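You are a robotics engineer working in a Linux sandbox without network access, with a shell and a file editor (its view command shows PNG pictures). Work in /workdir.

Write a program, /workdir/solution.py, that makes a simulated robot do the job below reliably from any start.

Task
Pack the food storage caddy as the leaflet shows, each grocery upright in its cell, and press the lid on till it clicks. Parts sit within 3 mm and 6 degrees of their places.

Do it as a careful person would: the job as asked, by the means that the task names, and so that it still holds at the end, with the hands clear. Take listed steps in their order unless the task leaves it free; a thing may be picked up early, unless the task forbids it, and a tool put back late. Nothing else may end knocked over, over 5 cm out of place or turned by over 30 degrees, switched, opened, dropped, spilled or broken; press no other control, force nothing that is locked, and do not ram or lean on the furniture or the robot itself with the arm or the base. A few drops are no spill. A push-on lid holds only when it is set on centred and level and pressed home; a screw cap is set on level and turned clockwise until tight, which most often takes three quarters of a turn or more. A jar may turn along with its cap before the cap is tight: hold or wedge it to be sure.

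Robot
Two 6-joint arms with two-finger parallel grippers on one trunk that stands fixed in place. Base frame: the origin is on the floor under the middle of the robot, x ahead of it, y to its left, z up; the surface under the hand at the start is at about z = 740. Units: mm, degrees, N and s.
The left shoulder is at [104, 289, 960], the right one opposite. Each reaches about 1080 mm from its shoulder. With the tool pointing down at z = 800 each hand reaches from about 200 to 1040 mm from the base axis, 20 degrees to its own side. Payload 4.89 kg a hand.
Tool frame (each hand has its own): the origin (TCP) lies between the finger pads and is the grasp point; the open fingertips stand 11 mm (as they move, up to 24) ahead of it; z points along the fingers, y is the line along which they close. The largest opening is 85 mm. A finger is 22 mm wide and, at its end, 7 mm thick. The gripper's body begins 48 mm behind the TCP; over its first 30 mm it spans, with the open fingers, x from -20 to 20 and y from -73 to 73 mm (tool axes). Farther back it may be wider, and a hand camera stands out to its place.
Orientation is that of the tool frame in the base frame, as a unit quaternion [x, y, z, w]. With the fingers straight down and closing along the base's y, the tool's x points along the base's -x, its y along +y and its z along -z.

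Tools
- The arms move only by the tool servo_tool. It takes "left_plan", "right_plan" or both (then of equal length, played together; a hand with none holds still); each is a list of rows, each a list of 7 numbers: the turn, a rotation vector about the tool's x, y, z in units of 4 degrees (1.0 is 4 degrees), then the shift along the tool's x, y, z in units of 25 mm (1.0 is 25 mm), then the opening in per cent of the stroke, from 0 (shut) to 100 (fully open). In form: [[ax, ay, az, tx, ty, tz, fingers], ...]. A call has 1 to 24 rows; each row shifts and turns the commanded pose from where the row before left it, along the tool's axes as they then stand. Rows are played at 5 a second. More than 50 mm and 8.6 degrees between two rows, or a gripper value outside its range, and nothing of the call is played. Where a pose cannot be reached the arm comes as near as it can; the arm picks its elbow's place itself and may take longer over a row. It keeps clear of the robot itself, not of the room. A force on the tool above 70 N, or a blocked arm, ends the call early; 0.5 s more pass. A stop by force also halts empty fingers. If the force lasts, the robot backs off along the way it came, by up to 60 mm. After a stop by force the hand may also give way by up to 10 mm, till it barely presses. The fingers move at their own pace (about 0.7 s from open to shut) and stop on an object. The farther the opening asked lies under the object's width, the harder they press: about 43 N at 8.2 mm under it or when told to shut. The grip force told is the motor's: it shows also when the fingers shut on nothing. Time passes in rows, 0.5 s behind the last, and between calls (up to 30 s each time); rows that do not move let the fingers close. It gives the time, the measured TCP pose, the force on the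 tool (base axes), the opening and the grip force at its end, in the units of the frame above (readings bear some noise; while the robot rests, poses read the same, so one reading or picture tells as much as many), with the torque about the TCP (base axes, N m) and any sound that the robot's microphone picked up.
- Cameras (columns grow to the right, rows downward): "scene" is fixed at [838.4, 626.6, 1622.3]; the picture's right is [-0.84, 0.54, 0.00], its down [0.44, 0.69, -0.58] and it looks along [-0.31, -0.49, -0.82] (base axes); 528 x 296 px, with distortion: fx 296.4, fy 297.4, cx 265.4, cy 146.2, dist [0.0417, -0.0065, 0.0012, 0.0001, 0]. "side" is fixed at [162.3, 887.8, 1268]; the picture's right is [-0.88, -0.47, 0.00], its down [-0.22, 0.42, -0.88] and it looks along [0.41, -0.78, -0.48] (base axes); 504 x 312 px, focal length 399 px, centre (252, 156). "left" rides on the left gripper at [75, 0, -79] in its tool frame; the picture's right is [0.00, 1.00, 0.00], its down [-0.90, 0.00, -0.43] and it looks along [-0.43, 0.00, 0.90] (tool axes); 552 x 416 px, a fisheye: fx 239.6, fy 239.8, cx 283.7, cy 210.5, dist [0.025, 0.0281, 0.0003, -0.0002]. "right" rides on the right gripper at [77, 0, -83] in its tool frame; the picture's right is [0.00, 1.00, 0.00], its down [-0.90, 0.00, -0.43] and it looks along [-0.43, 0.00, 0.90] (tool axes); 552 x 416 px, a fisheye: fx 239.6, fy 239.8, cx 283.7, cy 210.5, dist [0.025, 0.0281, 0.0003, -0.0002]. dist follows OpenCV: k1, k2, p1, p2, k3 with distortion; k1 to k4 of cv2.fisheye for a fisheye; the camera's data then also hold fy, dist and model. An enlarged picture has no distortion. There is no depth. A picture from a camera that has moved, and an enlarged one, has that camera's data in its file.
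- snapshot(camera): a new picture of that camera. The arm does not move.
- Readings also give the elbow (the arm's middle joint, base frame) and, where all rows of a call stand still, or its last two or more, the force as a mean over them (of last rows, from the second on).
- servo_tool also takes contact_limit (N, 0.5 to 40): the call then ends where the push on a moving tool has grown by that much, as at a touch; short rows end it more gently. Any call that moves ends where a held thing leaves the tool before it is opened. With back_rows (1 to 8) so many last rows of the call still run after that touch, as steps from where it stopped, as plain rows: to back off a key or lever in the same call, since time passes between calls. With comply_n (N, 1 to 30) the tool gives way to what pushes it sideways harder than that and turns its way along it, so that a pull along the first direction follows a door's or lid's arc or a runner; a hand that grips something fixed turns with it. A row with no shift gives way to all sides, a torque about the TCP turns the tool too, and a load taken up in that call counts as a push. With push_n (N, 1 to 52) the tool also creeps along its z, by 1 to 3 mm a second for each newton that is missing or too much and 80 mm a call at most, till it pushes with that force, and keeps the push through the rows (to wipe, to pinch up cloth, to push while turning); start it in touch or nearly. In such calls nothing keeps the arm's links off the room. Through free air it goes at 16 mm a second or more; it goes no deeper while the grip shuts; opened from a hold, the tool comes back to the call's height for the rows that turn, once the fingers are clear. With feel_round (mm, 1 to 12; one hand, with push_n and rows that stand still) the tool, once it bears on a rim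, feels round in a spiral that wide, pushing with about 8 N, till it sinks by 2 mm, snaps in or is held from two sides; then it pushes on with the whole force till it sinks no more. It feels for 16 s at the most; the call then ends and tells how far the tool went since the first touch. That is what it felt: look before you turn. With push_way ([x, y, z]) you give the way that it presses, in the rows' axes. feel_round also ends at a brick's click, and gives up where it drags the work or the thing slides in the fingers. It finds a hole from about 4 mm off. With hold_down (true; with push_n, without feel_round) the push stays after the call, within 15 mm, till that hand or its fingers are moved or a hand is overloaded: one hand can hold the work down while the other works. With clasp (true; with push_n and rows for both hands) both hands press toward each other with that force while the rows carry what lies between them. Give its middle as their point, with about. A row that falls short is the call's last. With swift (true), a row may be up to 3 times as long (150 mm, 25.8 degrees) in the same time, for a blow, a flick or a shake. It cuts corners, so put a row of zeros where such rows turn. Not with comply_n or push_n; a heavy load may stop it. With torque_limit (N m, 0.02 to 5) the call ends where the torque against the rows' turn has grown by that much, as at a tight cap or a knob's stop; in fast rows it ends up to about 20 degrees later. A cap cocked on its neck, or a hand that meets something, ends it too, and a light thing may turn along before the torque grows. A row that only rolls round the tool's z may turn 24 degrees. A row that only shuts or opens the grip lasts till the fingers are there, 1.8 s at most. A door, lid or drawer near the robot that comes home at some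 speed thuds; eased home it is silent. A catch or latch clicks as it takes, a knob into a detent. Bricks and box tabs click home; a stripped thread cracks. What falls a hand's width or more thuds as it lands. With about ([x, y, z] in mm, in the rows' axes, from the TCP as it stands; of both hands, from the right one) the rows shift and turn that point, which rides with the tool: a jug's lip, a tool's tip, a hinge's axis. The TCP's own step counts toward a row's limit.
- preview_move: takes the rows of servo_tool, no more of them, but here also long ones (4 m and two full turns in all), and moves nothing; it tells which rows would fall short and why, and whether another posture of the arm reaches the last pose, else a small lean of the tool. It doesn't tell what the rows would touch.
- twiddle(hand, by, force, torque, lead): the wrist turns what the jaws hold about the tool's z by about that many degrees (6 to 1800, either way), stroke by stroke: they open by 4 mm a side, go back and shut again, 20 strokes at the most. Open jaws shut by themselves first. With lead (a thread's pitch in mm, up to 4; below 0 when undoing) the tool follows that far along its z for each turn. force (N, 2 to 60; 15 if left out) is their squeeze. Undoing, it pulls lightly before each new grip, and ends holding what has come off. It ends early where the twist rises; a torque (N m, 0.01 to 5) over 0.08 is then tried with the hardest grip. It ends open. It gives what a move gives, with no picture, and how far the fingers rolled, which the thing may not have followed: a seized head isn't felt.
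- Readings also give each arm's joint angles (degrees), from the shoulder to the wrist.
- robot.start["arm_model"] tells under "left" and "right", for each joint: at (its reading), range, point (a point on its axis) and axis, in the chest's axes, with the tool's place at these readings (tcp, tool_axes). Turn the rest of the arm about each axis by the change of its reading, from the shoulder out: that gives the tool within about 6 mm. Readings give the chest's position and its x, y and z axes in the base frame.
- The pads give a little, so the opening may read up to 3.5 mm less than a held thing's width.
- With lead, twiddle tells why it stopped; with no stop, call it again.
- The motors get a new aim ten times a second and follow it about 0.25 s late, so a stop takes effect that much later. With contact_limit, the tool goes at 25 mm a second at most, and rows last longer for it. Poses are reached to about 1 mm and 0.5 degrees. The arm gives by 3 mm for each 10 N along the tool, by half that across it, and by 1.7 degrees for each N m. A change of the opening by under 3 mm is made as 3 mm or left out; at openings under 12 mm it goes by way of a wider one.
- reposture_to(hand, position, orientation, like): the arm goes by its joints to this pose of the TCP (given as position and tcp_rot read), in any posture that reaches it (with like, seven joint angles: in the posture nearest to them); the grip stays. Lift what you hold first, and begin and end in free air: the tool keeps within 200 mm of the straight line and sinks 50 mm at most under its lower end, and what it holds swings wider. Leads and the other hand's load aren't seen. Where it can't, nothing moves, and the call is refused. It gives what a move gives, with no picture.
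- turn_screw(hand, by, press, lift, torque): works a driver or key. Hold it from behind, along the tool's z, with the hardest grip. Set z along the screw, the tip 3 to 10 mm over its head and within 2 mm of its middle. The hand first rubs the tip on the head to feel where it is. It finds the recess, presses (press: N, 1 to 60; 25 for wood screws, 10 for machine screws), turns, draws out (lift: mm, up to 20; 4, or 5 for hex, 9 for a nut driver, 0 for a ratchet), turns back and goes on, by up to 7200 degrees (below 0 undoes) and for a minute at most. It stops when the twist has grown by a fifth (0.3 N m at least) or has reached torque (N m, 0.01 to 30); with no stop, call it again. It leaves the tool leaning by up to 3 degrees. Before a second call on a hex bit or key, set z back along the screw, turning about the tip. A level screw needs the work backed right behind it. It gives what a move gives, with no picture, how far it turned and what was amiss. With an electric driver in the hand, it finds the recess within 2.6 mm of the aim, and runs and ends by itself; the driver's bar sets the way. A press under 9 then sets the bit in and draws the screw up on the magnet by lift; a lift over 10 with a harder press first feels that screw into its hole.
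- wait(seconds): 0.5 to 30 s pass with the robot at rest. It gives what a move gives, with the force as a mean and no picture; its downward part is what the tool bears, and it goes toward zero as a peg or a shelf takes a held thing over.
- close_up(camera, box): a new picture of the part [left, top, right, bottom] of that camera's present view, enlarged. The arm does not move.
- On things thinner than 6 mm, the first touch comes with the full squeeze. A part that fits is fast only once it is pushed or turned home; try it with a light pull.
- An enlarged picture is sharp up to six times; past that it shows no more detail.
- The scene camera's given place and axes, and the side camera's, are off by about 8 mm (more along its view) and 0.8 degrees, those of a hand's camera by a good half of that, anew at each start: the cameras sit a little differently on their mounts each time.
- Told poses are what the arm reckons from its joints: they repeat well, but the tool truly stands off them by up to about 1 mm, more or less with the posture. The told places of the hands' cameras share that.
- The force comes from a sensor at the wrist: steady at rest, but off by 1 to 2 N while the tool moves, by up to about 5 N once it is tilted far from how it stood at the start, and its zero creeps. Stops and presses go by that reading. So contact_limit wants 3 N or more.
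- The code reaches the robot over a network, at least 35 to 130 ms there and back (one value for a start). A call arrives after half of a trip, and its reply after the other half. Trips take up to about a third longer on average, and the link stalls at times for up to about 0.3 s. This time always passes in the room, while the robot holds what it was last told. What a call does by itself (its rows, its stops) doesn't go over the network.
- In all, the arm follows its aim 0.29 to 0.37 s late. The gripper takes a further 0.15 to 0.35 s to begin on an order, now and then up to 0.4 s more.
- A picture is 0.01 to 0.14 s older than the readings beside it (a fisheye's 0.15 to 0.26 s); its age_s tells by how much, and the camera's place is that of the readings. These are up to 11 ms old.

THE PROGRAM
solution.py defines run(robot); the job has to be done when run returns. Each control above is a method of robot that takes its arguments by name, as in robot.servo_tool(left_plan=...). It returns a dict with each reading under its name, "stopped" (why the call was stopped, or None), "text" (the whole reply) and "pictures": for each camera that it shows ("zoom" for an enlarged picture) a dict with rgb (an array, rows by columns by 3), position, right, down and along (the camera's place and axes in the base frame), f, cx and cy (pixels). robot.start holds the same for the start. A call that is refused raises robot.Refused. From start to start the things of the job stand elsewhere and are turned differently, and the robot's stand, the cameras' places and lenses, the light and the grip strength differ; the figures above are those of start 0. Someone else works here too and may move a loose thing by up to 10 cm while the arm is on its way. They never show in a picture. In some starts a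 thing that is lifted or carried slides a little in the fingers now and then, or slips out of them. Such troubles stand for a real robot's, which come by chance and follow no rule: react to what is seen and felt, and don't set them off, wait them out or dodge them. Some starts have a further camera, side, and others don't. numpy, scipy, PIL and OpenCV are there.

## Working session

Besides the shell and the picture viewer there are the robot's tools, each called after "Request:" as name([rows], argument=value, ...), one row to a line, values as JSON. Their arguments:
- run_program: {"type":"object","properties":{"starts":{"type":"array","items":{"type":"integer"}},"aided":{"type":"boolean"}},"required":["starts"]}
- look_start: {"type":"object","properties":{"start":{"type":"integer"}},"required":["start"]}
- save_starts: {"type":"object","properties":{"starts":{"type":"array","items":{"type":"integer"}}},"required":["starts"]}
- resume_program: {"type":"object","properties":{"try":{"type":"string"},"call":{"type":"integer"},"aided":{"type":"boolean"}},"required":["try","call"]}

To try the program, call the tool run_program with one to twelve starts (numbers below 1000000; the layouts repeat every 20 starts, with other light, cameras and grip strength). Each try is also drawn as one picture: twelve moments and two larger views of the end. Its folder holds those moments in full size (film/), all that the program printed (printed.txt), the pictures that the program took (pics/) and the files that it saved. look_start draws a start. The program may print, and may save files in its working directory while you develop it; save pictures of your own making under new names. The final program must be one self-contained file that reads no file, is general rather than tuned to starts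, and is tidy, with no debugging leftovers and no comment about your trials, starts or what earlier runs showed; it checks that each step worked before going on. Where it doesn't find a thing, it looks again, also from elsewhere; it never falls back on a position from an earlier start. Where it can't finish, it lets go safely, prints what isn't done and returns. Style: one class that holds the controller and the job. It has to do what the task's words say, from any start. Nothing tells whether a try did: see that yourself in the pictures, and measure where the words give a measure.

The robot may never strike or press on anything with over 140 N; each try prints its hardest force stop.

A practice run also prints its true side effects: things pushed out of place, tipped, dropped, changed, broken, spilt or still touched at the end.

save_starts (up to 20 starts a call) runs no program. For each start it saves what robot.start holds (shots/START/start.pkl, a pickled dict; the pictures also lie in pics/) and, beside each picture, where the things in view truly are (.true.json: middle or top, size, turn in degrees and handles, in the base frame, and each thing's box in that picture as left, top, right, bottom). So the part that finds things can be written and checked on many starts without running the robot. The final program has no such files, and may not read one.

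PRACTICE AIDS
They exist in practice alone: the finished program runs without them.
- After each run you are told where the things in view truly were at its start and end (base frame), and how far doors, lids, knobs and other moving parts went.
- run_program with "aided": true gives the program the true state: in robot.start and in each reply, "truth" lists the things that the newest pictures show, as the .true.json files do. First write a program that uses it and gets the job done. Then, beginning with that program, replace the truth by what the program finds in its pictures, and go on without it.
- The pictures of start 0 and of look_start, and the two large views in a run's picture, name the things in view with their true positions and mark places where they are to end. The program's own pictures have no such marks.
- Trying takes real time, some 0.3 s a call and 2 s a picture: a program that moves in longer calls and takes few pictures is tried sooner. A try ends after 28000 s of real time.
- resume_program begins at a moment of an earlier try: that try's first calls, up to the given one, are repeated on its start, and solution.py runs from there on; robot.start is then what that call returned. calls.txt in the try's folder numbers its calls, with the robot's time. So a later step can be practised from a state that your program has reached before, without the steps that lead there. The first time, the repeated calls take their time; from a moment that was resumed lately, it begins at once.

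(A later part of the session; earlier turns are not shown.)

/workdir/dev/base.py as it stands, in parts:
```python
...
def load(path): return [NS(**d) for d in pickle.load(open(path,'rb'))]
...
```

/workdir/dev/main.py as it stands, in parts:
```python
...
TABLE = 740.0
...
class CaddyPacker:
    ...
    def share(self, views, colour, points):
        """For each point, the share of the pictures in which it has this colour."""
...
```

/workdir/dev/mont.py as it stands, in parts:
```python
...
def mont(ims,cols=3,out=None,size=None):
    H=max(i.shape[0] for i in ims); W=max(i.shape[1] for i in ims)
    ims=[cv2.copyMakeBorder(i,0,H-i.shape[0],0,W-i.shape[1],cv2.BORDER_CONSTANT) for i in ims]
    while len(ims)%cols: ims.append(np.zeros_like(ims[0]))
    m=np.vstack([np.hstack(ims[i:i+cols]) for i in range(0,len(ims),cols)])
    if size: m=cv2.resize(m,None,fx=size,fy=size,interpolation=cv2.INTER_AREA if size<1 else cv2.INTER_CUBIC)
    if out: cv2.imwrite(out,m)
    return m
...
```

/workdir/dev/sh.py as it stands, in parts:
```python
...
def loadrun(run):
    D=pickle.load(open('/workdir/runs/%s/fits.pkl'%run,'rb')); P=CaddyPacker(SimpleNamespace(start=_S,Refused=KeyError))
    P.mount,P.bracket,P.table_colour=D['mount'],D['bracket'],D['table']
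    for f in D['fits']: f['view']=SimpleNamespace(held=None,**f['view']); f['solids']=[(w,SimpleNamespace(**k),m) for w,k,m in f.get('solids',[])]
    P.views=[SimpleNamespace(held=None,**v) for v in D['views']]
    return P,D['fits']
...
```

```bash
cd /workdir && cat dev/tail.py dev/x_slip.py dev/mk.sh dev/ev.sh dev/fin.py dev/shl2.py; ls runs
```

```text
# ======== development only
import pickle, traceback, time
np.set_printoptions(suppress=True, precision=2, linewidth=220)
class Dev(CaddyPacker):
    most = 8
    def __init__(s, robot):
        s.f = open('log.txt', 'w'); s.fits = []; s.truth = []; s.calls = 0
        class Wrap:
            start = robot.start; Refused = robot.Refused
            def __getattr__(w, name):
                def call(**kw):
                    r = getattr(robot, name)(**kw); s.calls += 1
                    if r.get('truth'): s.truth = r['truth']; s.watch(r)
                    for k in r:
                        if any(x in k for x in ('sound', 'heard', 'slid', 'slip', 'left the')): s.note('   KEY', k, r[k])
                    return r
                return call
        super().__init__(Wrap())
    def watch(s, r):
        s.known = getattr(s, 'known', []); s.trace = getattr(s, 'trace', [])
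        rd = r if 'left_position' in r else s.reading
        s.trace.append((s.calls, s.hand, s.held and s.held.name, {k: v for k, v in rd.items() if k not in ('pictures', 'text', 'truth', 'arm_model')}, r['truth']))
        JOB = ('storage caddy', 'long partition', 'short partition', 'tomato paste can', 'saltine stack', 'salsa jar', 'caddy lid', 'partition block')
        for t in r['truth']:
            n = t['name']
            if n not in JOB: continue
            c = np.array(t['centre']); old = [o for o in s.known if o['name'] == n]
            if s.held and s.held.name.split()[0] in n and (c[2] > 800 or norm(placed(inv(s.tool(s.hand)), c)) < 75): continue
            d = min([norm(c - o['centre']) for o in old] or [99])
            if d > 5:
                s.known.append(t)
                if s.calls > 50 and not (getattr(s, 'last', None) == n.split()[-1] and s.hand and norm(placed(inv(s.tool(s.hand)), c)) < 75 and not t.get('tilt')): s.note('   MOVED', n, c, 'yaw', t.get('yaw'), 'tilt', t.get('tilt'), 'nearest before %.0f' % d, 'tool at', s.tool(s.hand)[:3, 3])
        if s.held: s.last = s.held.name.split()[-1]
    def note(s, *a): print('[%d]' % s.calls, *a, file=s.f, flush=True)
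    def move(s, goal, **kw):
        try: r = super().move(goal, **kw)
        except RuntimeError:
            s.note('   LOST', goal[:3, 3], s.tool(s.hand)[:3, 3], s.reading['stopped'], s.reading[s.hand + '_gripper_width'], s.reading.get('heard')); raise
        h = s.hand; e = inv(goal) @ s.tool(h); d = s.reading
        s.note('  mv', h[0], goal[:3, 3].round(1), 'yaw %.1f' % yaw_of(goal), {k: v for k, v in kw.items() if k not in ('rest', 'step')} or '', 'e', e[:3, 3].round(1), turn_of(e).round(1), 'F', d[h + '_ft_force'], 'w', d[h + '_gripper_width'], d[h + '_grasp_force'], 't', d['clock'], 'STOP ' + r if r else '')
        if r: s.note('   TEXT', ' | '.join(l for l in d['text'].split('\n') if not l.startswith(('left_', 'right_', 'chest', 'clock')) and 'joints allow' not in l)[:600])
        return r
    def fit(s, view, kind, guess, spread, outlines, solids=(), **kw):
        at, sup = super().fit(view, kind, guess, spread, outlines, solids, **kw)
        name = [n for n, k in KINDS.items() if k is kind]; name = name[0] if name else 'other'
        e = inv(guess) @ at; key = name.split()[0]
        full = {'caddy': 'storage caddy', 'lid': 'caddy lid', 'can': 'tomato paste can', 'jar': 'salsa jar'}.get(name, name)
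        tt = [t for t in s.truth if t['name'] == full]; mid = placed(at, (0, 0, kind.height / 2)); tx = ''; tr = None
        if tt:
            tr = min(tt, key=lambda t: norm(np.array(t['centre']) - mid)); tool = view.told @ inv(s.bracket[view.hand])
            tx = 'true-est(tool) %s yaw %.1f tilt %s' % (((np.array(tr['centre']) - mid) @ tool[:3, :3]).round(1), wrapped(tr['yaw'] - yaw_of(at), kind.period or 1e-3), tr.get('tilt'))
        s.note(' FIT', len(s.fits), name, 'HELD' if s.held and s.held.kind is kind else '', 'sup %.2f' % sup, 'd', e[:3, 3].round(1), turn_of(e).round(1), 'at', at[:3, 3].round(1), tx)
        s.fits.append(dict(view={k: v for k, v in vars(view).items() if k not in ('held', 'clear')}, name=name, guess=guess, spread=spread, outlines=outlines, solids=[(w, vars(k), m) for w, k, m in solids], at=at, sup=sup, truth=tr, held=bool(s.held and s.held.kind is kind), kw=kw))
        return at, sup
    def plan(s, thing, target, *a, **kw):
        p = super().plan(thing, target, *a, **kw)
        s.note(' plan', thing.name, thing.pose[:2, 3], '->', target[:2, 3], 'cost %.2f' % p.cost, *((p.hand, 'take %.0f' % yaw_of(p.take), 'lean %.0f' % np.degrees(np.arcsin(p.grip[0, 2]))) if p.cost < 1e9 else ()))
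        return p
    def search(s, thing):
        s.nsearch = getattr(s, 'nsearch', 0) + 1
        s.note('SEARCH', thing.name, thing.pose[:3, 3])
        if s.nsearch > s.most: raise KeyError('too many searches')
        try: super().search(thing)
        finally: s.note('SEARCHED', thing.name, thing.state, s.versus(thing, thing.pose))
    def versus(s, thing, at):
        mid = placed(at, (0, 0, thing.kind.height / 2)); full = {'lid': 'caddy lid', 'can': 'tomato paste can', 'jar': 'salsa jar'}.get(thing.name, thing.name)
        tt = [t for t in s.truth if t['name'] == full]; t = min(tt, key=lambda t: norm(t['centre'] - mid)) if tt else None
        return '%s tilt %.0f' % (mid.round(0), np.degrees(np.arccos(np.clip(at[2, 2], -1, 1)))) + (' err %s true tilt %s' % ((t['centre'] - mid).round(0), t.get('tilt')) if t else '')
    def locate(s, thing, views, middle, half):
        at, score = super().locate(thing, views, middle, half)
        s.located = getattr(s, 'located', []) + [dict(name=thing.name, at=at, score=score, middle=middle, half=half, views=[{k: x for k, x in vars(v).items() if k not in ('held', 'colours', 'clear')} for v in views], known=[(o.name, o.pose) for o in s.others(thing)], rack=s.rack.pose, truth=s.truth)]
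        s.note(' LOCATE', len(s.located) - 1, thing.name, '%.2f' % score, s.versus(thing, at)); return at, score
    def plan_retrieval(s, thing, target):
        p = super().plan_retrieval(thing, target)
        if p.cost < 1e9:
            g = inv(p.at) @ p.tool
            s.note(' RETRIEVE', thing.name, 'cost %.1f' % p.cost, p.hand, 'tilt %.0f' % tilt_of(p.tool), 'roll %.0f' % s.wrist(p.hand, p.tool).roll, 'grip', g[:3, 3].round(0), g[:3, 2].round(2), 'gape', p.gape, 'room %.1f' % s.room(thing, placed(p.tool, gripper(p.gape))))
        return p
    def hand_over(s, thing):
        s.note(' HANDOVER'); super().hand_over(thing); s.note(' HANDED', s.versus(thing, s.tool(s.hand) @ inv(thing.grip)))
    def show_held(s):
        before = s.held.grip; super().show_held(); e = before @ inv(s.held.grip)
        s.note(' SHOWN', 'change', e[:3, 3].round(1), turn_of(e).round(1), 'sup %.2f' % s.fits[-1]['sup'], s.versus(s.held, s.tool(s.hand) @ inv(s.held.grip)))
    def save(s):
        pickle.dump(dict(located=getattr(s, 'located', []), trace=getattr(s, 'trace', []), fits=s.fits, mount=s.mount, bracket=s.bracket, table=s.table_colour, views=[{k: v for k, v in vars(w).items() if k not in ('held', 'colours', 'clear')} for w in getattr(s, 'views', [])]), open('fits.pkl', 'wb'))
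def run(robot):
    d = Dev(robot)
    try: d.do_job()
    except Exception: d.note(traceback.format_exc()); print(traceback.format_exc()[-300:])
    d.save()

class Slip(Dev):
    most = 14
    ODDS = ODDS if 'ODDS' in globals() else {'partition': 0.6, '': 0.35}
    def __init__(s, robot):
        super().__init__(robot)
        s.rng = np.random.default_rng(int(abs(robot.start['pictures']['scene']['rgb'].astype(int).sum())) + SEED); s.fuse = None
    def pack(s, name, seat):
        p = next(v for k, v in s.ODDS.items() if k in name)
        s.fuse = int(s.rng.choice([1, 1, 2, 2, 2, 3])) if s.rng.random() < p else None
        s.nsearch = 0; s.most = 5
        super().pack(name, seat)
    def move(s, goal, **kw):
        if s.held and s.fuse is not None and norm(goal[:3, 3] - s.aim[s.hand][:3, 3]) > 10 and 'contact_limit' not in kw:
            s.fuse -= 1
            if s.fuse < 0:
                s.fuse = None; real = s.robot; key = s.hand + '_plan'; wide = min(100, 100 * (s.held.span + 9) / STROKE)
                class Cut:
                    def servo_tool(c, **k):
                        rows = [r for r in k[key] if any(r[:6])]; n = int(s.rng.integers(min(2, len(rows)), len(rows) + 1)); rows = [list(r) for r in rows[:n]]
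                        for r in rows[-3:]: r[6] = wide
                        real.servo_tool(**{key: rows + [[0] * 6 + [wide]] * 3})
                        return real.servo_tool(**{key: [[0] * 6 + [k[key][0][6]]] * 4})
                s.robot = Cut(); s.note('SLIP', s.held.name)
                try: return super().move(goal, **kw)
                finally: s.robot = real
        return super().move(goal, **kw)
def run(robot):
    d = Slip(robot)
    try: d.do_job()
    except Exception: d.note(traceback.format_exc()); print(traceback.format_exc()[-100:])
    d.save()
SEED = 0
cd /workdir; cat dev/main.py dev/tail.py $1 > solution.py; python -m py_compile solution.py
cd /workdir; for r in "$@"; do echo "== $r $(tail -1 $r/printed.txt | cut -c1-70)"; grep -E 'SETBACK|SEARCHED|Error|SLIP|RETRIEVE|HANDED|SHOWN' $r/log.txt | grep -v 'slipped out' | sed -e 's/partition/p./; s/saltine stack/salt/; s/  */ /g' | cut -c1-130; done
import sys,pickle,numpy as np,glob
np.set_printoptions(suppress=True,precision=1,linewidth=200)
SE={'long partition':[(0,0)],'short partition':[(-33.5,0),(33.5,0)],'saltine stack':[(0,-33.5),(0,33.5)],'tomato paste can':[(-67,-33.5),(-67,33.5)],'salsa jar':[(67,-33.5),(67,33.5)],'caddy lid':[(0,0)]}
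for run in sys.argv[1:]:
    T=pickle.load(open(run+'/fits.pkl','rb'))['trace']
    last={}
    for c,h,held,rd,tr in T:
        for n in {t['name'] for t in tr}:
            l=[t for t in tr if t['name']==n]
            if n in SE and len(l)==len(SE[n]) or n=='storage caddy': last[n]=l
    cad=last['storage caddy'][0]; c=complex(*cad['centre'][:2])
    lp=last['long partition'][0]; yaw=cad['yaw']
    out=[]
    for n,ss in SE.items():
        for t in last.get(n,[]):
            p=(complex(*t['centre'][:2])-c)*np.exp(-1j*np.radians(yaw)); e=min((p-complex(*s) for s in ss),key=abs)
            out.append('%s %.1f%s'%(n.split()[-1][:3] if 'part' not in n else n[:2],abs(e),'(%.1f,%.1f)'%(e.real,e.imag) if abs(e)>2 else '')+('' if t['centre'][2] in(779,787,784,828) else ' z%d'%t['centre'][2])+(' tilt%d'%t['tilt'] if t.get('tilt') else ''))
    print(run[5:],' | '.join(out))
import sys; sys.path.insert(0,'/workdir/dev')
from shl import *
A=[]
for a in sys.argv[1:]:
    run,i=a.split(':'); P,L=loadloc(run); l=L[int(i)]; k=KINDS[l['name']]; c=placed(l['at'],(0,0,k.height/2))
    for j in (0,1,5,6):
        v=l['views'][j]; M,S=crop(P,v,c,100,2); im=cv2.warpAffine(np.ascontiguousarray(v.rgb[...,::-1]),M,S,flags=cv2.INTER_CUBIC)
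        for _,pts in k.parts:
            q=P.project(v,placed(l['at'],pts))@M[:,:2].T+M[:,2]; cv2.polylines(im,[cv2.convexHull(q.astype(np.int32))],True,(0,255,255),1)
        A.append(im)
mont(A,4,'/workdir/v/b.png')
002_start0
003_start0
003_start4
003_start6
004_start0
005_start0
006_start1
006_start10
006_start11
006_start14
006_start15
006_start17
006_start2
006_start3
006_start6
006_start7
007_start1
008_start0
009_start0
009_start1
009_start2
009_start3
009_start4
009_start6
010_start10
010_start11
010_start12
010_start13
010_start14
010_start15
010_start18
010_start3
010_start5
010_start7
010_start8
010_start9
011_start1
011_start2
011_start4
011_start8
012_start1
012_start5
013_start5
014_start5
015_start5
016_start1
016_start5
017_start12
017_start16
017_start18
017_start19
017_start20
017_start21
017_start22
017_start23
017_start24
017_start25
017_start26
017_start3
018_start12
018_start21
018_start27
018_start28
018_start29
018_start3
018_start30
018_start31
```

```bash
cd /workdir && sh dev/ev.sh runs/018_start3 runs/018_start12 runs/018_start27 runs/018_start31 | cut -c1-140; cat dev/shl.py; sh dev/ev.sh runs/017_* | grep -E '==|SETBACK|SEARCHED|RETR'
```

```text
== runs/018_start3 
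[62] SEARCHED long p. standing [794. 287. 780.] tilt 0 err [-2. 0. 0.] true tilt 4
[71] SLIP long p.
[101] SEARCHED long p. fallen [761. 273. 787.] tilt 22 err [1. 2. 2.] true tilt 25
[101] RETRIEVE long p. cost 5.1 left tilt 26 roll -113 grip [-6. 0. 78.] [ 0.26 -0. -0.97] gape 23 room 1.4
[105] SETBACK the long p. could not be got at
[134] SEARCHED long p. fallen [761. 276. 790.] tilt 22 err [ 1. -1. -1.] true tilt 25
[134] RETRIEVE long p. cost 8.2 left tilt 22 roll -105 grip [ 0. 0. 79.] [ 0. -0. -1.] gape 23 room 1.8
[138] SETBACK the long p. could not be got at
[167] SEARCHED long p. fallen [761. 273. 787.] tilt 23 err [1. 2. 2.] true tilt 25
[167] RETRIEVE long p. cost 12.9 left tilt 23 roll 74 grip [-0. 0. 79.] [ 0. -0. -1.] gape 23 room 1.4
[171] SETBACK the long p. could not be got at
[200] SEARCHED long p. fallen [761. 273. 787.] tilt 22 err [1. 2. 2.] true tilt 25
[200] RETRIEVE long p. cost 16.2 left tilt 22 roll 74 grip [ 0. -0. 79.] [ 0. -0. -1.] gape 23 room 1.8
[204] SETBACK the long p. could not be got at
 if s.nsearch > s.most: raise KeyError('too many searches')
KeyError: 'too many searches'
== runs/018_start12 
[62] SLIP long p.
[92] SEARCHED long p. fallen [781. 170. 768.] tilt 70 err [-1. -0. 2.] true tilt 67
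[92] RETRIEVE long p. cost 10.0 left tilt 0 roll -48 grip [ -1. -18. 72.] [ 0.06 0.93 -0.35] gape 44.0 room 3.1
[96] SETBACK the long p. could not be got at
[125] SEARCHED long p. fallen [781. 170. 769.] tilt 69 err [-1. -0. 1.] true tilt 67
[125] RETRIEVE long p. cost 13.8 left tilt 0 roll -48 grip [ -1. -18. 73.] [ 0.06 0.93 -0.35] gape 44.0 room 3.2
[129] SETBACK the long p. could not be got at
[158] SEARCHED long p. fallen [781. 170. 769.] tilt 70 err [-1. -0. 1.] true tilt 67
[158] RETRIEVE long p. cost 17.7 left tilt 0 roll -48 grip [ -1. -18. 72.] [ 0.06 0.94 -0.35] gape 44.0 room 3.3
[162] SETBACK the long p. could not be got at
[192] SEARCHED long p. fallen [781. 170. 769.] tilt 70 err [-1. -0. 1.] true tilt 67
[192] RETRIEVE long p. cost 21.9 left tilt 0 roll -48 grip [ -1. -18. 72.] [ 0.06 0.94 -0.35] gape 44.0 room 3.1
[196] SETBACK the long p. could not be got at
[225] SEARCHED long p. fallen [781. 170. 769.] tilt 69 err [-1. -0. 1.] true tilt 68
[225] RETRIEVE long p. cost 25.6 left tilt 0 roll -48 grip [ -1. -18. 73.] [ 0.06 0.93 -0.35] gape 44.0 room 3.3
[229] SETBACK the long p. could not be got at
 if s.nsearch > s.most: raise KeyError('too many searches')
KeyError: 'too many searches'
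== runs/018_start27 
[62] SLIP long p.
[92] SEARCHED long p. fallen [723. 164. 771.] tilt 56 err [0. 1. 1.] true tilt 55
[92] RETRIEVE long p. cost 17.2 left tilt 0 roll 38 grip [ 2. -13. 76.] [-0.1 0.82 -0.56] gape 44.0 room -1.1
[96] SETBACK the long p. could not be got at
[125] SEARCHED long p. fallen [723. 164. 770.] tilt 56 err [-0. 1. 1.] true tilt 56
[125] RETRIEVE long p. cost 20.9 left tilt 0 roll 38 grip [ 2. -13. 76.] [-0.1 0.82 -0.56] gape 44.0 room -0.9
[129] SETBACK the long p. could not be got at
[158] SEARCHED long p. fallen [723. 164. 770.] tilt 57 err [1. 1. 1.] true tilt 56
[158] RETRIEVE long p. cost 25.2 left tilt 0 roll 38 grip [ 2. -13. 76.] [-0.1 0.83 -0.55] gape 44.0 room -1.1
[162] SETBACK the long p. could not be got at
[191] SEARCHED long p. fallen [723. 164. 770.] tilt 57 err [1. 1. 1.] true tilt 56
[191] RETRIEVE long p. cost 25.5 left tilt 34 roll 31 grip [ 0. -22. 65.] [ 0. 1. -0.] gape 44.0 room -1.3
[198] SETBACK the long p. was not caught by the fingers
[227] SEARCHED long p. fallen [721. 165. 767.] tilt 59 err [-0. 1. 2.] true tilt 59
[227] RETRIEVE long p. cost 29.4 left tilt 0 roll 38 grip [ 2. -14. 75.] [-0.09 0.86 -0.51] gape 44.0 room -1.1
[231] SETBACK the long p. could not be got at
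 if s.nsearch > s.most: raise KeyError('too many searches')
KeyError: 'too many searches'
== runs/018_start31 
[61] SLIP long p.
[63] SEARCHED long p. standing [842. 112. 780.] tilt 0 err [ 0. -0. 0.] true tilt 0
[76] SHOWN change [-0.7 1.3 0.1] [ 0.3 0.1 -0.2] sup 0.82 [ 480. 2. 1044.] tilt 1 err [-0. -1. 1.] true tilt 0
[136] SLIP short p.
[167] SEARCHED short p. fallen [ 543. -146. 778.] tilt 0 err [0. 1. 1.] true tilt 1
[167] RETRIEVE short p. cost 2.2 left tilt 0 roll 31 grip [ 0. 0. 79.] [ 0. -0. -1.] gape 13 room 2.2
[178] SHOWN change [0.3 1.3 0.3] [ 0.5 -0.5 -0.1] sup 0.73 [ 481. 1. 1045.] tilt 1 err [ 0. -1. 1.] true tilt 0
[233] SETBACK the salt is not where it was
[270] SEARCHED salt standing [ 756. -498. 783.] tilt 0 err [ 0. -0. -0.] true tilt 0
[367] SLIP jar
[397] SEARCHED jar fallen [ 797. -476. 766.] tilt 90 err [-2. 0. -0.] true tilt 90
[397] RETRIEVE jar cost 1.9 right tilt 3 roll 101 grip [ 9. 0. 20.] [-1. -0. -0.] gape 69 room 16.3
[417] HANDED [ 481. -1. 1009.] tilt 45 err [ 0. -0. -0.] true tilt 45
[449] SLIP jar
[774] SEARCHED jar lost [ 527. -147. 904.] tilt 0 err [ 10. -22. -48.] true tilt 90
[774] SETBACK the jar cannot be found
[1098] SEARCHED jar lost [ 527. -147. 904.] tilt 0 err [ 10. -22. -48.] true tilt 90
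[1098] SETBACK the jar cannot be found
[1423] SEARCHED jar lost [ 527. -147. 904.] tilt 0 err [ 10. -22. -48.] true tilt 90
[1423] SETBACK the jar cannot be found
[1750] SEARCHED jar lost [ 527. -147. 904.] tilt 0 err [ 10. -22. -48.] true tilt 90
[1750] SETBACK the jar cannot be found
[2075] SEARCHED jar lost [ 527. -147. 904.] tilt 0 err [ 10. -22. -48.] true tilt 90
[2075] SETBACK the jar cannot be found
 if s.nsearch > s.most: raise KeyError('too many searches')
KeyError: 'too many searches'
import sys; sys.path.insert(0,'/workdir/dev')
from sh import *
def loadloc(run):
    P,F=loadrun(run); D=pickle.load(open('/workdir/runs/%s/fits.pkl'%run,'rb')); L=D['located']
    for l in L: l['views']=[SimpleNamespace(held=None,**v) for v in l['views']]
    return P,L
def crop(P,v,c,half=60,Z=3):
    q=P.project(v,np.array(c,float)); M=np.array([[Z,0,Z*(half-q[0])],[0,Z,Z*(half-q[1])]]); return M,(2*half*Z,)*2
if __name__=='__main__':
    P,L=loadloc(sys.argv[1]); l=L[int(sys.argv[2])]; k=KINDS[l['name']]
    c=list(map(float,sys.argv[3:6])) or placed(l['at'],(0,0,k.height/2)); A=[];B=[]
    for v in l['views'][:7]:
        M,S=crop(P,v,c,58,2); im=cv2.warpAffine(np.ascontiguousarray(v.rgb[...,::-1]),M,S,flags=cv2.INTER_CUBIC)
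        m=cv2.warpAffine((P.colours(v)[k.parts[0][0]]*v.clear*255).astype(np.uint8),M,S); m=cv2.cvtColor(m,cv2.COLOR_GRAY2BGR)
        for _,pts in k.parts:
            q=P.project(v,placed(l['at'],pts))@M[:,:2].T+M[:,2]; cv2.polylines(m,[cv2.convexHull(q.astype(np.int32))],True,(0,0,255),1)
        A.append(im);B.append(m)
    mont(A+B,7,'/workdir/v/b.png')
== runs/017_start12 Stopped: the long partition could not be put in its place. Not done: l
[81] SETBACK the long p. does not sit in its place
[104] SETBACK the long p. does not go down
[118] SETBACK the long p. does not go down
[132] SETBACK the long p. does not go down
[146] SETBACK the long p. does not go down
[160] SETBACK the long p. does not go down
[174] SETBACK the long p. does not go down
[188] SETBACK the long p. does not go down
[202] SETBACK the long p. does not go down
[216] SETBACK the long p. does not go down
[230] SETBACK the long p. does not go down
[244] SETBACK the long p. does not go down
== runs/017_start16 The caddy is packed and its lid has clicked.
[257] SETBACK the jar is not where it was
[286] SEARCHED jar standing [ 765. -188. 781.] tilt 1 err [-0. -1. -1.] true tilt 0
== runs/017_start18 The caddy is packed and its lid has clicked.
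== runs/017_start19 The caddy is packed and its lid has clicked.
== runs/017_start20 The caddy is packed and its lid has clicked.
[169] SETBACK the salt is not where it was
[206] SEARCHED salt standing [ 505. -186. 785.] tilt 0 err [ 1. 0. -2.] true tilt 0
[251] SEARCHED salt fallen [ 527. -251. 766.] tilt 90 err [-0. -0. -2.] true tilt 90
[251] RETRIEVE salt cost 1.2 right tilt 2 roll 102 grip [ 9. 0. 20.] [-1. 0. -0.] gape 68.5 room 16.8
[359] SEARCHED can fallen [658. 95. 769.] tilt 86 err [ 2. 2. -3.] true tilt 90
[359] RETRIEVE can cost 1.9 left tilt 8 roll 68 grip [ 8. 0. 20.] [-1. 0. -0.] gape 72 room 14.1
[397] SETBACK the can is not seen in its place
[477] SEARCHED can fallen [545. 194. 790.] tilt 2 err [-1. -0. -3.] true tilt 0
[477] RETRIEVE can cost -0.7 left tilt 2 roll -128 grip [-0. -0. 82.] [ 0. 0. -1.] gape 72 room 4.7
== runs/017_start21 Stopped: the short partition could not be put in its place. Not done: 
[236] SEARCHED short p. fallen [709. 316. 785.] tilt 9 err [-0. -2. -5.] true tilt 2
[236] RETRIEVE short p. cost -0.1 left tilt 6 roll 106 grip [ 6. 0. 78.] [-0.26 -0. -0.97] gape 23 room 15.8
[251] SETBACK the left hand did not get through (stopped in row 4 (left hand): the force on the tool changed by as much as was ask
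[260] SETBACK the left hand did not get through (stopped in row 2 (left hand): the force on the tool changed by as much as was ask
[270] SETBACK the left hand did not get through (stopped in row 4 (left hand): the force on the tool changed by as much as was ask
[281] SETBACK the left hand did not get through (stopped in row 3 (left hand): the force on the tool changed by as much as was ask
[290] SETBACK the left hand did not get through (stopped in row 4 (left hand): the force on the tool changed by as much as was ask
[299] SETBACK the left hand did not get through (stopped in row 4 (left hand): the force on the tool changed by as much as was ask
[308] SETBACK the left hand did not get through (stopped in row 3 (left hand): the force on the tool changed by as much as was ask
[317] SETBACK the left hand did not get through (stopped in row 2 (left hand): the force on the tool changed by as much as was ask
[326] SETBACK the left hand did not get through (stopped in row 3 (left hand): the force on the tool changed by as much as was ask
[335] SETBACK the left hand did not get through (stopped in row 3 (left hand): the force on the tool changed by as much as was ask
[344] SETBACK the left hand did not get through (stopped in row 2 (left hand): the force on the tool changed by as much as was ask
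== runs/017_start22 The caddy is packed and its lid has clicked.
== runs/017_start23 The caddy is packed and its lid has clicked.
[237] SEARCHED can standing [ 669. -296. 783.] tilt 0 err [-1. 1. -0.] true tilt 0
== runs/017_start24 The caddy is packed and its lid has clicked.
== runs/017_start25 The caddy is packed and its lid has clicked.
[230] SETBACK the can is not where it was
[259] SEARCHED can standing [ 555. -233. 783.] tilt 1 err [-0. 1. -0.] true tilt 0
== runs/017_start26 The caddy is packed and its lid has clicked.
[122] SEARCHED short p. fallen [837. 226. 777.] tilt 4 err [-2. -1. 3.] true tilt 5
[122] RETRIEVE short p. cost 1.3 left tilt 4 roll -86 grip [ 0. 0. 79.] [ 0. 0. -1.] gape 23 room 12.7
[215] SETBACK the salt is not where it was
[253] SEARCHED salt standing [ 652. -351. 784.] tilt 0 err [-0. 2. -1.] true tilt 0
== runs/017_start3 
[441] SEARCHED short p. lost [759. 294. 800.] tilt 0 err [ 0. 0. -20.] true tilt 1
[441] SETBACK the short p. cannot be found
[769] SEARCHED short p. lost [759. 294. 800.] tilt 0 err [ 0. 0. -20.] true tilt 1
[769] SETBACK the short p. cannot be found
[1092] SEARCHED short p. lost [759. 294. 800.] tilt 0 err [ 0. 0. -20.] true tilt 1
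[1092] SETBACK the short p. cannot be found
[1421] SEARCHED short p. lost [759. 294. 800.] tilt 0 err [ 0. 0. -20.] true tilt 1
[1421] SETBACK the short p. cannot be found
[1747] SEARCHED short p. lost [759. 294. 800.] tilt 0 err [ 0. 0. -20.] true tilt 1
[1747] SETBACK the short p. cannot be found
[2072] SEARCHED short p. lost [759. 294. 800.] tilt 0 err [ 0. 0. -20.] true tilt 1
[2072] SETBACK the short p. cannot be found
[2398] SEARCHED short p. lost [759. 294. 800.] tilt 0 err [ 0. 0. -20.] true tilt 1
[2398] SETBACK the short p. cannot be found
[2727] SEARCHED short p. lost [759. 294. 800.] tilt 0 err [ 0. 0. -20.] true tilt 1
[2727] SETBACK the short p. cannot be found
```

```bash
cd /workdir && python dev/shl2.py 018_start3:3 018_start12:1 018_start27:1 && grep -A8 -m1 RETRIEVE runs/018_start3/log.txt | cut -c1-220; grep -A8 -m1 RETRIEVE runs/018_start12/log.txt | cut -c1-220
```

```text
[101]  RETRIEVE long partition cost 5.1 left tilt 26 roll -113 grip [-6.  0. 78.] [ 0.26 -0.   -0.97] gape 23 room 1.4
[102]   mv l [727.7 305.6 910. ] yaw -105.6  e [-0.2 -0.3 -0.1] [ 0.3  0.1 -0. ] F [0.5, -0.3, -0.7] w 84.8 0.1 t 172.1 
[103]   mv l [727.7 305.6 889.7] yaw -105.6 {'opening': 23} e [ 0.  -0.8 -0.3] [ 0.5  0.1 -0.1] F [0.5, -0.7, -0.4] w 22.8 0.1 t 174.2 
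[104]   mv l [745.6 284.3 832. ] yaw -105.6 {'contact_limit': 5} e [  0.3  -0.6 -10.1] [ 0.5  0.1 -0.1] F [1.0, -0.1, 0.3] w 22.8 0.1 t 178.2 STOP stopped in row 17 (left hand): the force on the tool changed by as much a
[104]    TEXT stopped in row 17 (left hand): the force on the tool changed by as much as was asked; the commanded pose now lies on the row's line, as far along as the tool got
[105]   mv l [730.5 302.3 880.7] yaw -105.6  e [-0.1 -0.6  0.3] [-0.2  0.   0.1] F [1.3, -0.4, -0.8] w 22.8 0.1 t 179.5 
[105] SETBACK the long partition could not be got at
[106]   mv l [730.5 302.3 910. ] yaw -105.6  e [-0.5 -0.7  0.5] [-0.2  0.   0.1] F [0.7, -0.2, -1.0] w 22.8 0.1 t 180.6 
[106] SEARCH long partition [773.75 269.79 754.12]
[92]  RETRIEVE long partition cost 10.0 left tilt 0 roll -48 grip [ -1. -18.  72.] [ 0.06  0.93 -0.35] gape 44.0 room 3.1
[93]   mv l [765.4 194.3 910. ] yaw -55.4  e [ 0.2 -0.6  0.1] [ 0.3 -0.3 -0.1] F [-0.3, -0.1, 0.0] w 84.8 0.1 t 155.3 
[94]   mv l [765.4 194.3 868.4] yaw -55.4 {'opening': 44.0} e [ 0.2 -0.8 -0.2] [-0.1  0.1 -0.2] F [0.3, -0.2, -0.3] w 43.9 0.0 t 157.3 
[95]   mv l [765.4 194.3 804.4] yaw -55.4 {'contact_limit': 5} e [ -0.4  -0.3 -12. ] [-0.2 -0.  -0.2] F [0.4, 1.0, 1.0] w 43.9 0.4 t 160.9 STOP stopped in row 15 (left hand): the force on the tool changed by as much as w
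[95]    TEXT stopped in row 15 (left hand): the force on the tool changed by as much as was asked; the commanded pose now lies on the row's line, as far along as the tool got
[96]   mv l [765.4 194.3 858.4] yaw -55.4  e [0.3 0.3 0.3] [-0.1  0.1 -0.2] F [0.0, 0.0, -0.5] w 43.9 0.1 t 162.2 
[96] SETBACK the long partition could not be got at
[97]   mv l [765.4 194.3 910. ] yaw -55.4  e [ 0.7 -0.1  0.2] [-0.1  0.1 -0.2] F [0.4, 0.7, -1.2] w 43.9 0.0 t 163.4 
[97] SEARCH long partition [799.38 142.93 756.08]
```

View /workdir/v/b.png

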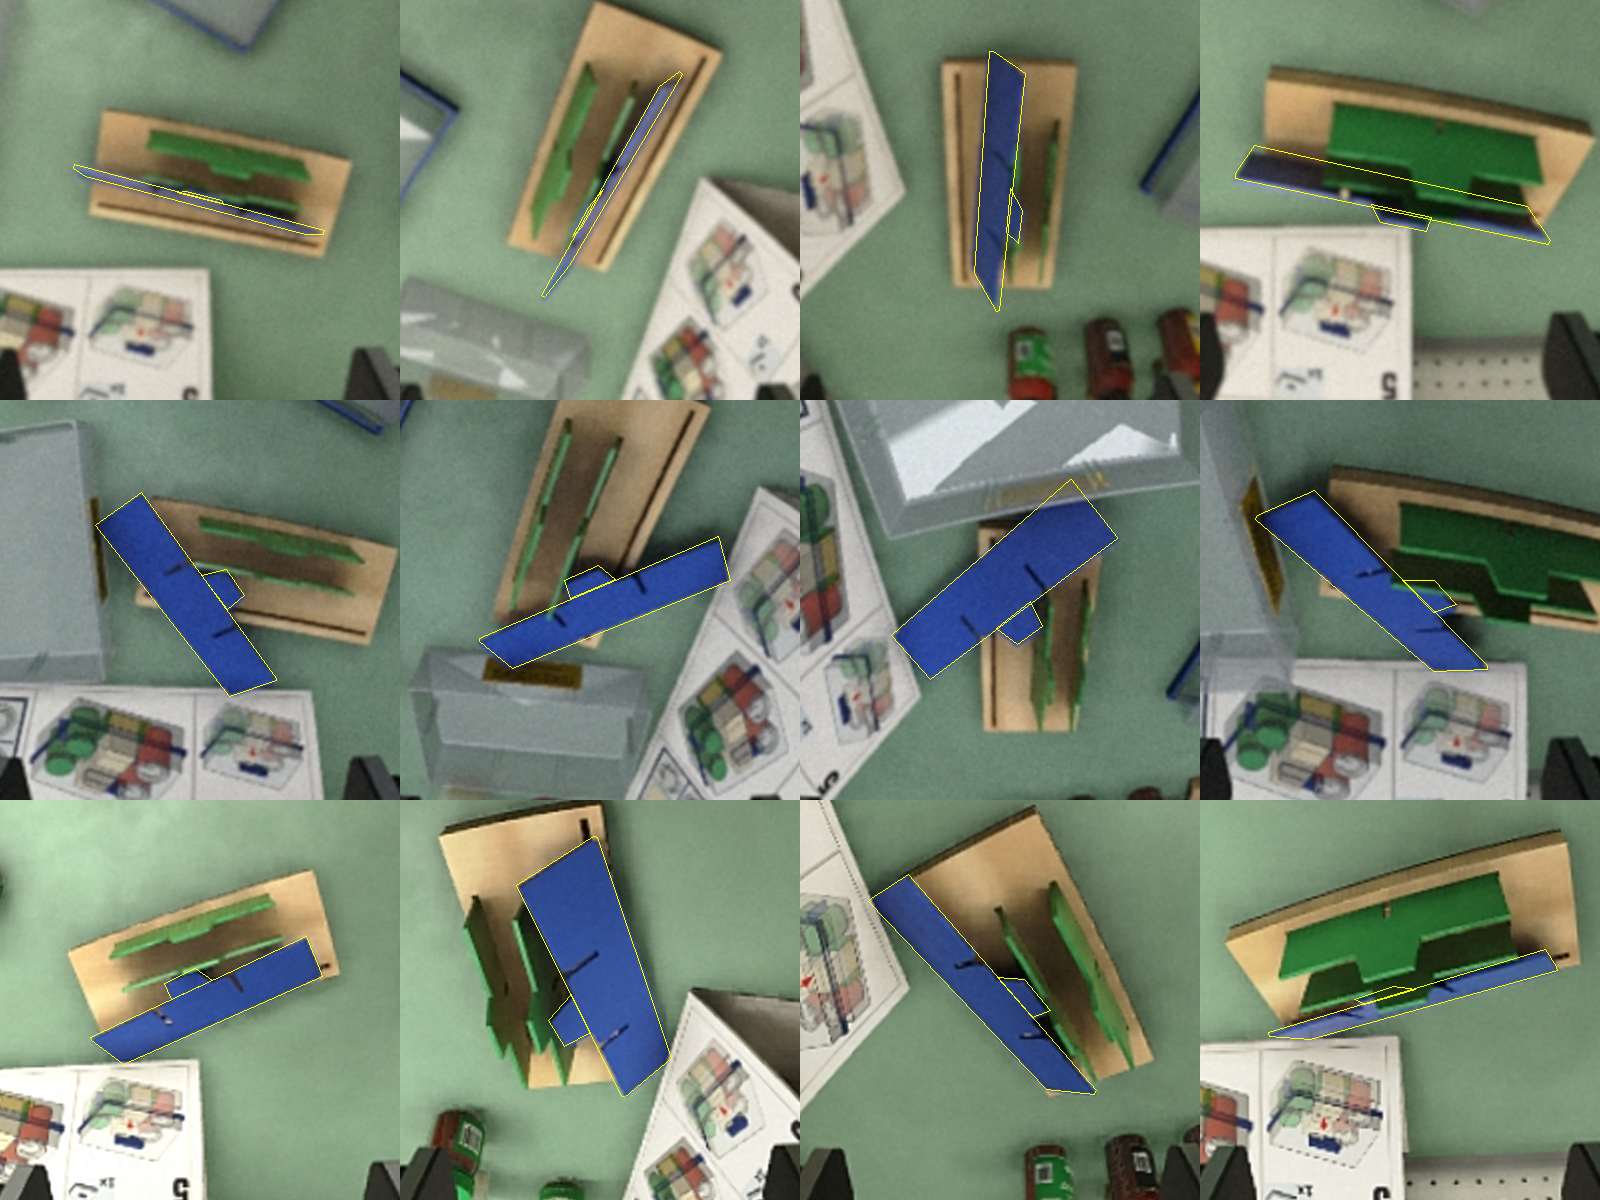

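```bash
cd /workdir && cp dev/main.py dev/main_v4.py && cat dev/sh.py | head -30 && cat > dev/ob.py <<'EOF'
import sys; sys.path.insert(0,'/workdir/dev')
from shl import *
A=[]
for run in sys.argv[1:]:
    P,F=loadrun(run); D=pickle.load(open('/workdir/runs/%s/fits.pkl'%run,'rb'))
    V=[SimpleNamespace(held=None,**v) for v in D['views']]
    xs,ys=np.meshgrid(np.arange(300,1000,5),np.arange(-600,640,5),indexing='ij')
    H=np.zeros(xs.shape)
    for h in (20,40,60,80,100,130,160,200,240):
        s=P.share(V,'other',np.dstack([xs,ys,np.full(xs.shape,TABLE+h)]))
        H[s>0.93]=h
    im=cv2.applyColorMap(H.astype(np.uint8),cv2.COLORMAP_JET)[::-1,::-1]
    im=cv2.resize(im,None,fx=2,fy=2,interpolation=cv2.INTER_NEAREST)
    for c,h,held,rd,tr in D['trace'][:3]:
        for t in tr:
            x,y,z=t['centre']; cv2.circle(im,(int((635-y)/2.5),int((995-x)/2.5)),2,(255,255,255),-1)
    A.append(im)
mont(A,3,'/workdir/v/b.png')
EOF
python dev/ob.py 018_start3 018_start12 018_start27 018_start31 018_start21 018_start28; python - <<'EOF'
import json,glob
t=json.load(open(glob.glob('/workdir/shots/3/pics/*scene.true.json')[0])) if glob.glob('/workdir/shots/3/pics/*scene.true.json') else json.load(open(glob.glob('/workdir/shots/3/*scene.true.json')[0]))
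for o in (t if isinstance(t,list) else t.get('things',t)): print(o['name'],o.get('centre') or o.get('top'),o.get('size'),o.get('yaw'))
EOF
```

```text
import sys; sys.path.insert(0,'/workdir/dev')
from main import *
import pickle
from mont import mont
np.set_printoptions(suppress=True,precision=2,linewidth=200)
_S=pickle.load(open('/workdir/shots/0/start.pkl','rb'))
def loadrun(run):
    D=pickle.load(open('/workdir/runs/%s/fits.pkl'%run,'rb')); P=CaddyPacker(SimpleNamespace(start=_S,Refused=KeyError))
    P.mount,P.bracket,P.table_colour=D['mount'],D['bracket'],D['table']
    for f in D['fits']: f['view']=SimpleNamespace(held=None,**f['view']); f['solids']=[(w,SimpleNamespace(**k),m) for w,k,m in f.get('solids',[])]
    P.views=[SimpleNamespace(held=None,**v) for v in D['views']]
    return P,D['fits']
def draw(P,v,kind,at,txt='',outl=None,solids=(),zoom=1):
    im=np.ascontiguousarray(v.rgb[...,::-1]); cl=v.clear=P.unhidden(v); im[cl<.5]=(im[cl<.5]*.8+[0,0,25]).astype(np.uint8)
    im=cv2.resize(im,None,fx=zoom,fy=zoom,interpolation=cv2.INTER_CUBIC)
    for t,px,n,s in P.edge_points(v,outl or kind.outlines,at,[(at,kind,-1.2),*solids]):
        for q in px[::2]: cv2.circle(im,tuple(int(x) for x in ((q+.5)*zoom-.5)*16),14,(0,255,255),-1,cv2.LINE_AA,4)
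    cv2.putText(im,txt,(4,16),0,0.55,(255,0,255),2); return im
if __name__=='__main__':
    ims=[]
    for a in sys.argv[1:]:
        if 'start' in a: P,F=loadrun(a); continue
        f=F[int(a)]; ims.append(draw(P,f['view'],KINDS.get(f['name']),f['at'],'%s %s %.2f'%(a,f['name'],f['sup']),f.get('outlines'),f['solids']))
    mont(ims,min(3,len(ims)) if len(ims)!=4 else 2,'/workdir/v/a.png')
storage caddy [671.0, 39.0, 770.0] [204.0, 137.0, 60.0] -17.0
long partition [796.0, 286.0, 780.0] [195.0, 3.0, 70.0] -101.0
short partition [761.0, 293.0, 780.0] [128.0, 3.0, 70.0] -101.0
short partition [727.0, 300.0, 780.0] [128.0, 3.0, 70.0] -101.0
tomato paste can [621.0, -115.0, 783.0] [52.0, 52.0, 86.0] -7.0
tomato paste can [681.0, -315.0, 783.0] [52.0, 52.0, 86.0] -29.0
saltine stack [788.0, -327.0, 783.0] [49.0, 49.0, 86.0] 165.0
saltine stack [516.0, -177.0, 783.0] [49.0, 49.0, 86.0] -167.0
salsa jar [724.0, -133.0, 780.0] [52.0, 52.0, 80.0] -73.0
salsa jar [497.0, 18.0, 780.0] [52.0, 52.0, 80.0] 49.0
caddy lid [523.0, 304.0, 777.0] [212.0, 145.0, 74.0] -31.0
partition block [759.0, 293.0, 748.0] [210.0, 90.0, 17.0] -101.0
medium sauce bottle [605.0, 493.0, 799.0] [50.0, 50.0, 118.0] -115.0
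hot sauce bottle [687.0, 493.0, 799.0] [50.0, 50.0, 118.0] -105.0
sardine tin [562.0, -385.0, 750.0] [104.0, 56.0, 20.0] -2.0
mild sauce bottle [769.0, 493.0, 799.0] [50.0, 50.0, 118.0] -80.0
```

View /workdir/v/b.png

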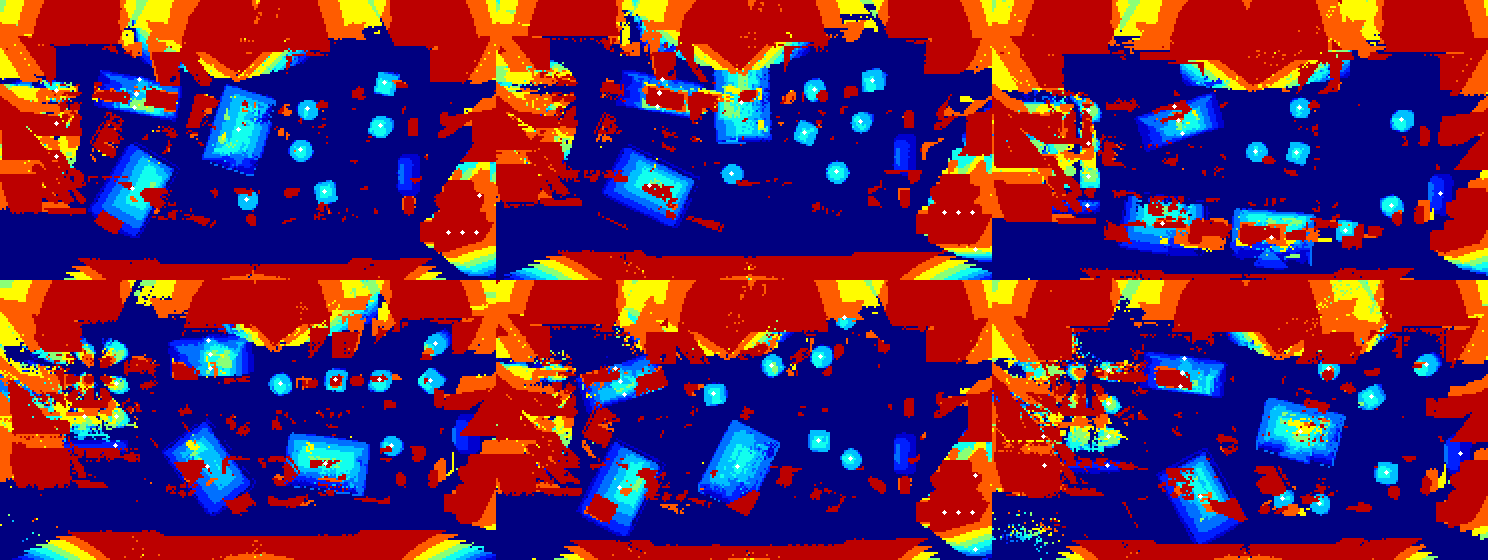

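```bash
cd /workdir && python - <<'EOF'
import re
s=open('dev/ob.py').read()
s=s.replace("""    for h in (20,40,60,80,100,130,160,200,240):
        s=P.share(V,'other',np.dstack([xs,ys,np.full(xs.shape,TABLE+h)]))
        H[s>0.93]=h
""","""    ok=np.ones(xs.shape,bool)
    for h in range(10,250,20):
        s=P.share(V,'other',np.dstack([xs,ys,np.full(xs.shape,TABLE+h)]))
        ok&=s>0.85; H[ok]=h+10
""")
open('dev/ob.py','w').write(s)
EOF
python dev/ob.py 018_start3 018_start12 018_start27 018_start31 018_start21 018_start28
```

```text
(no output)
```

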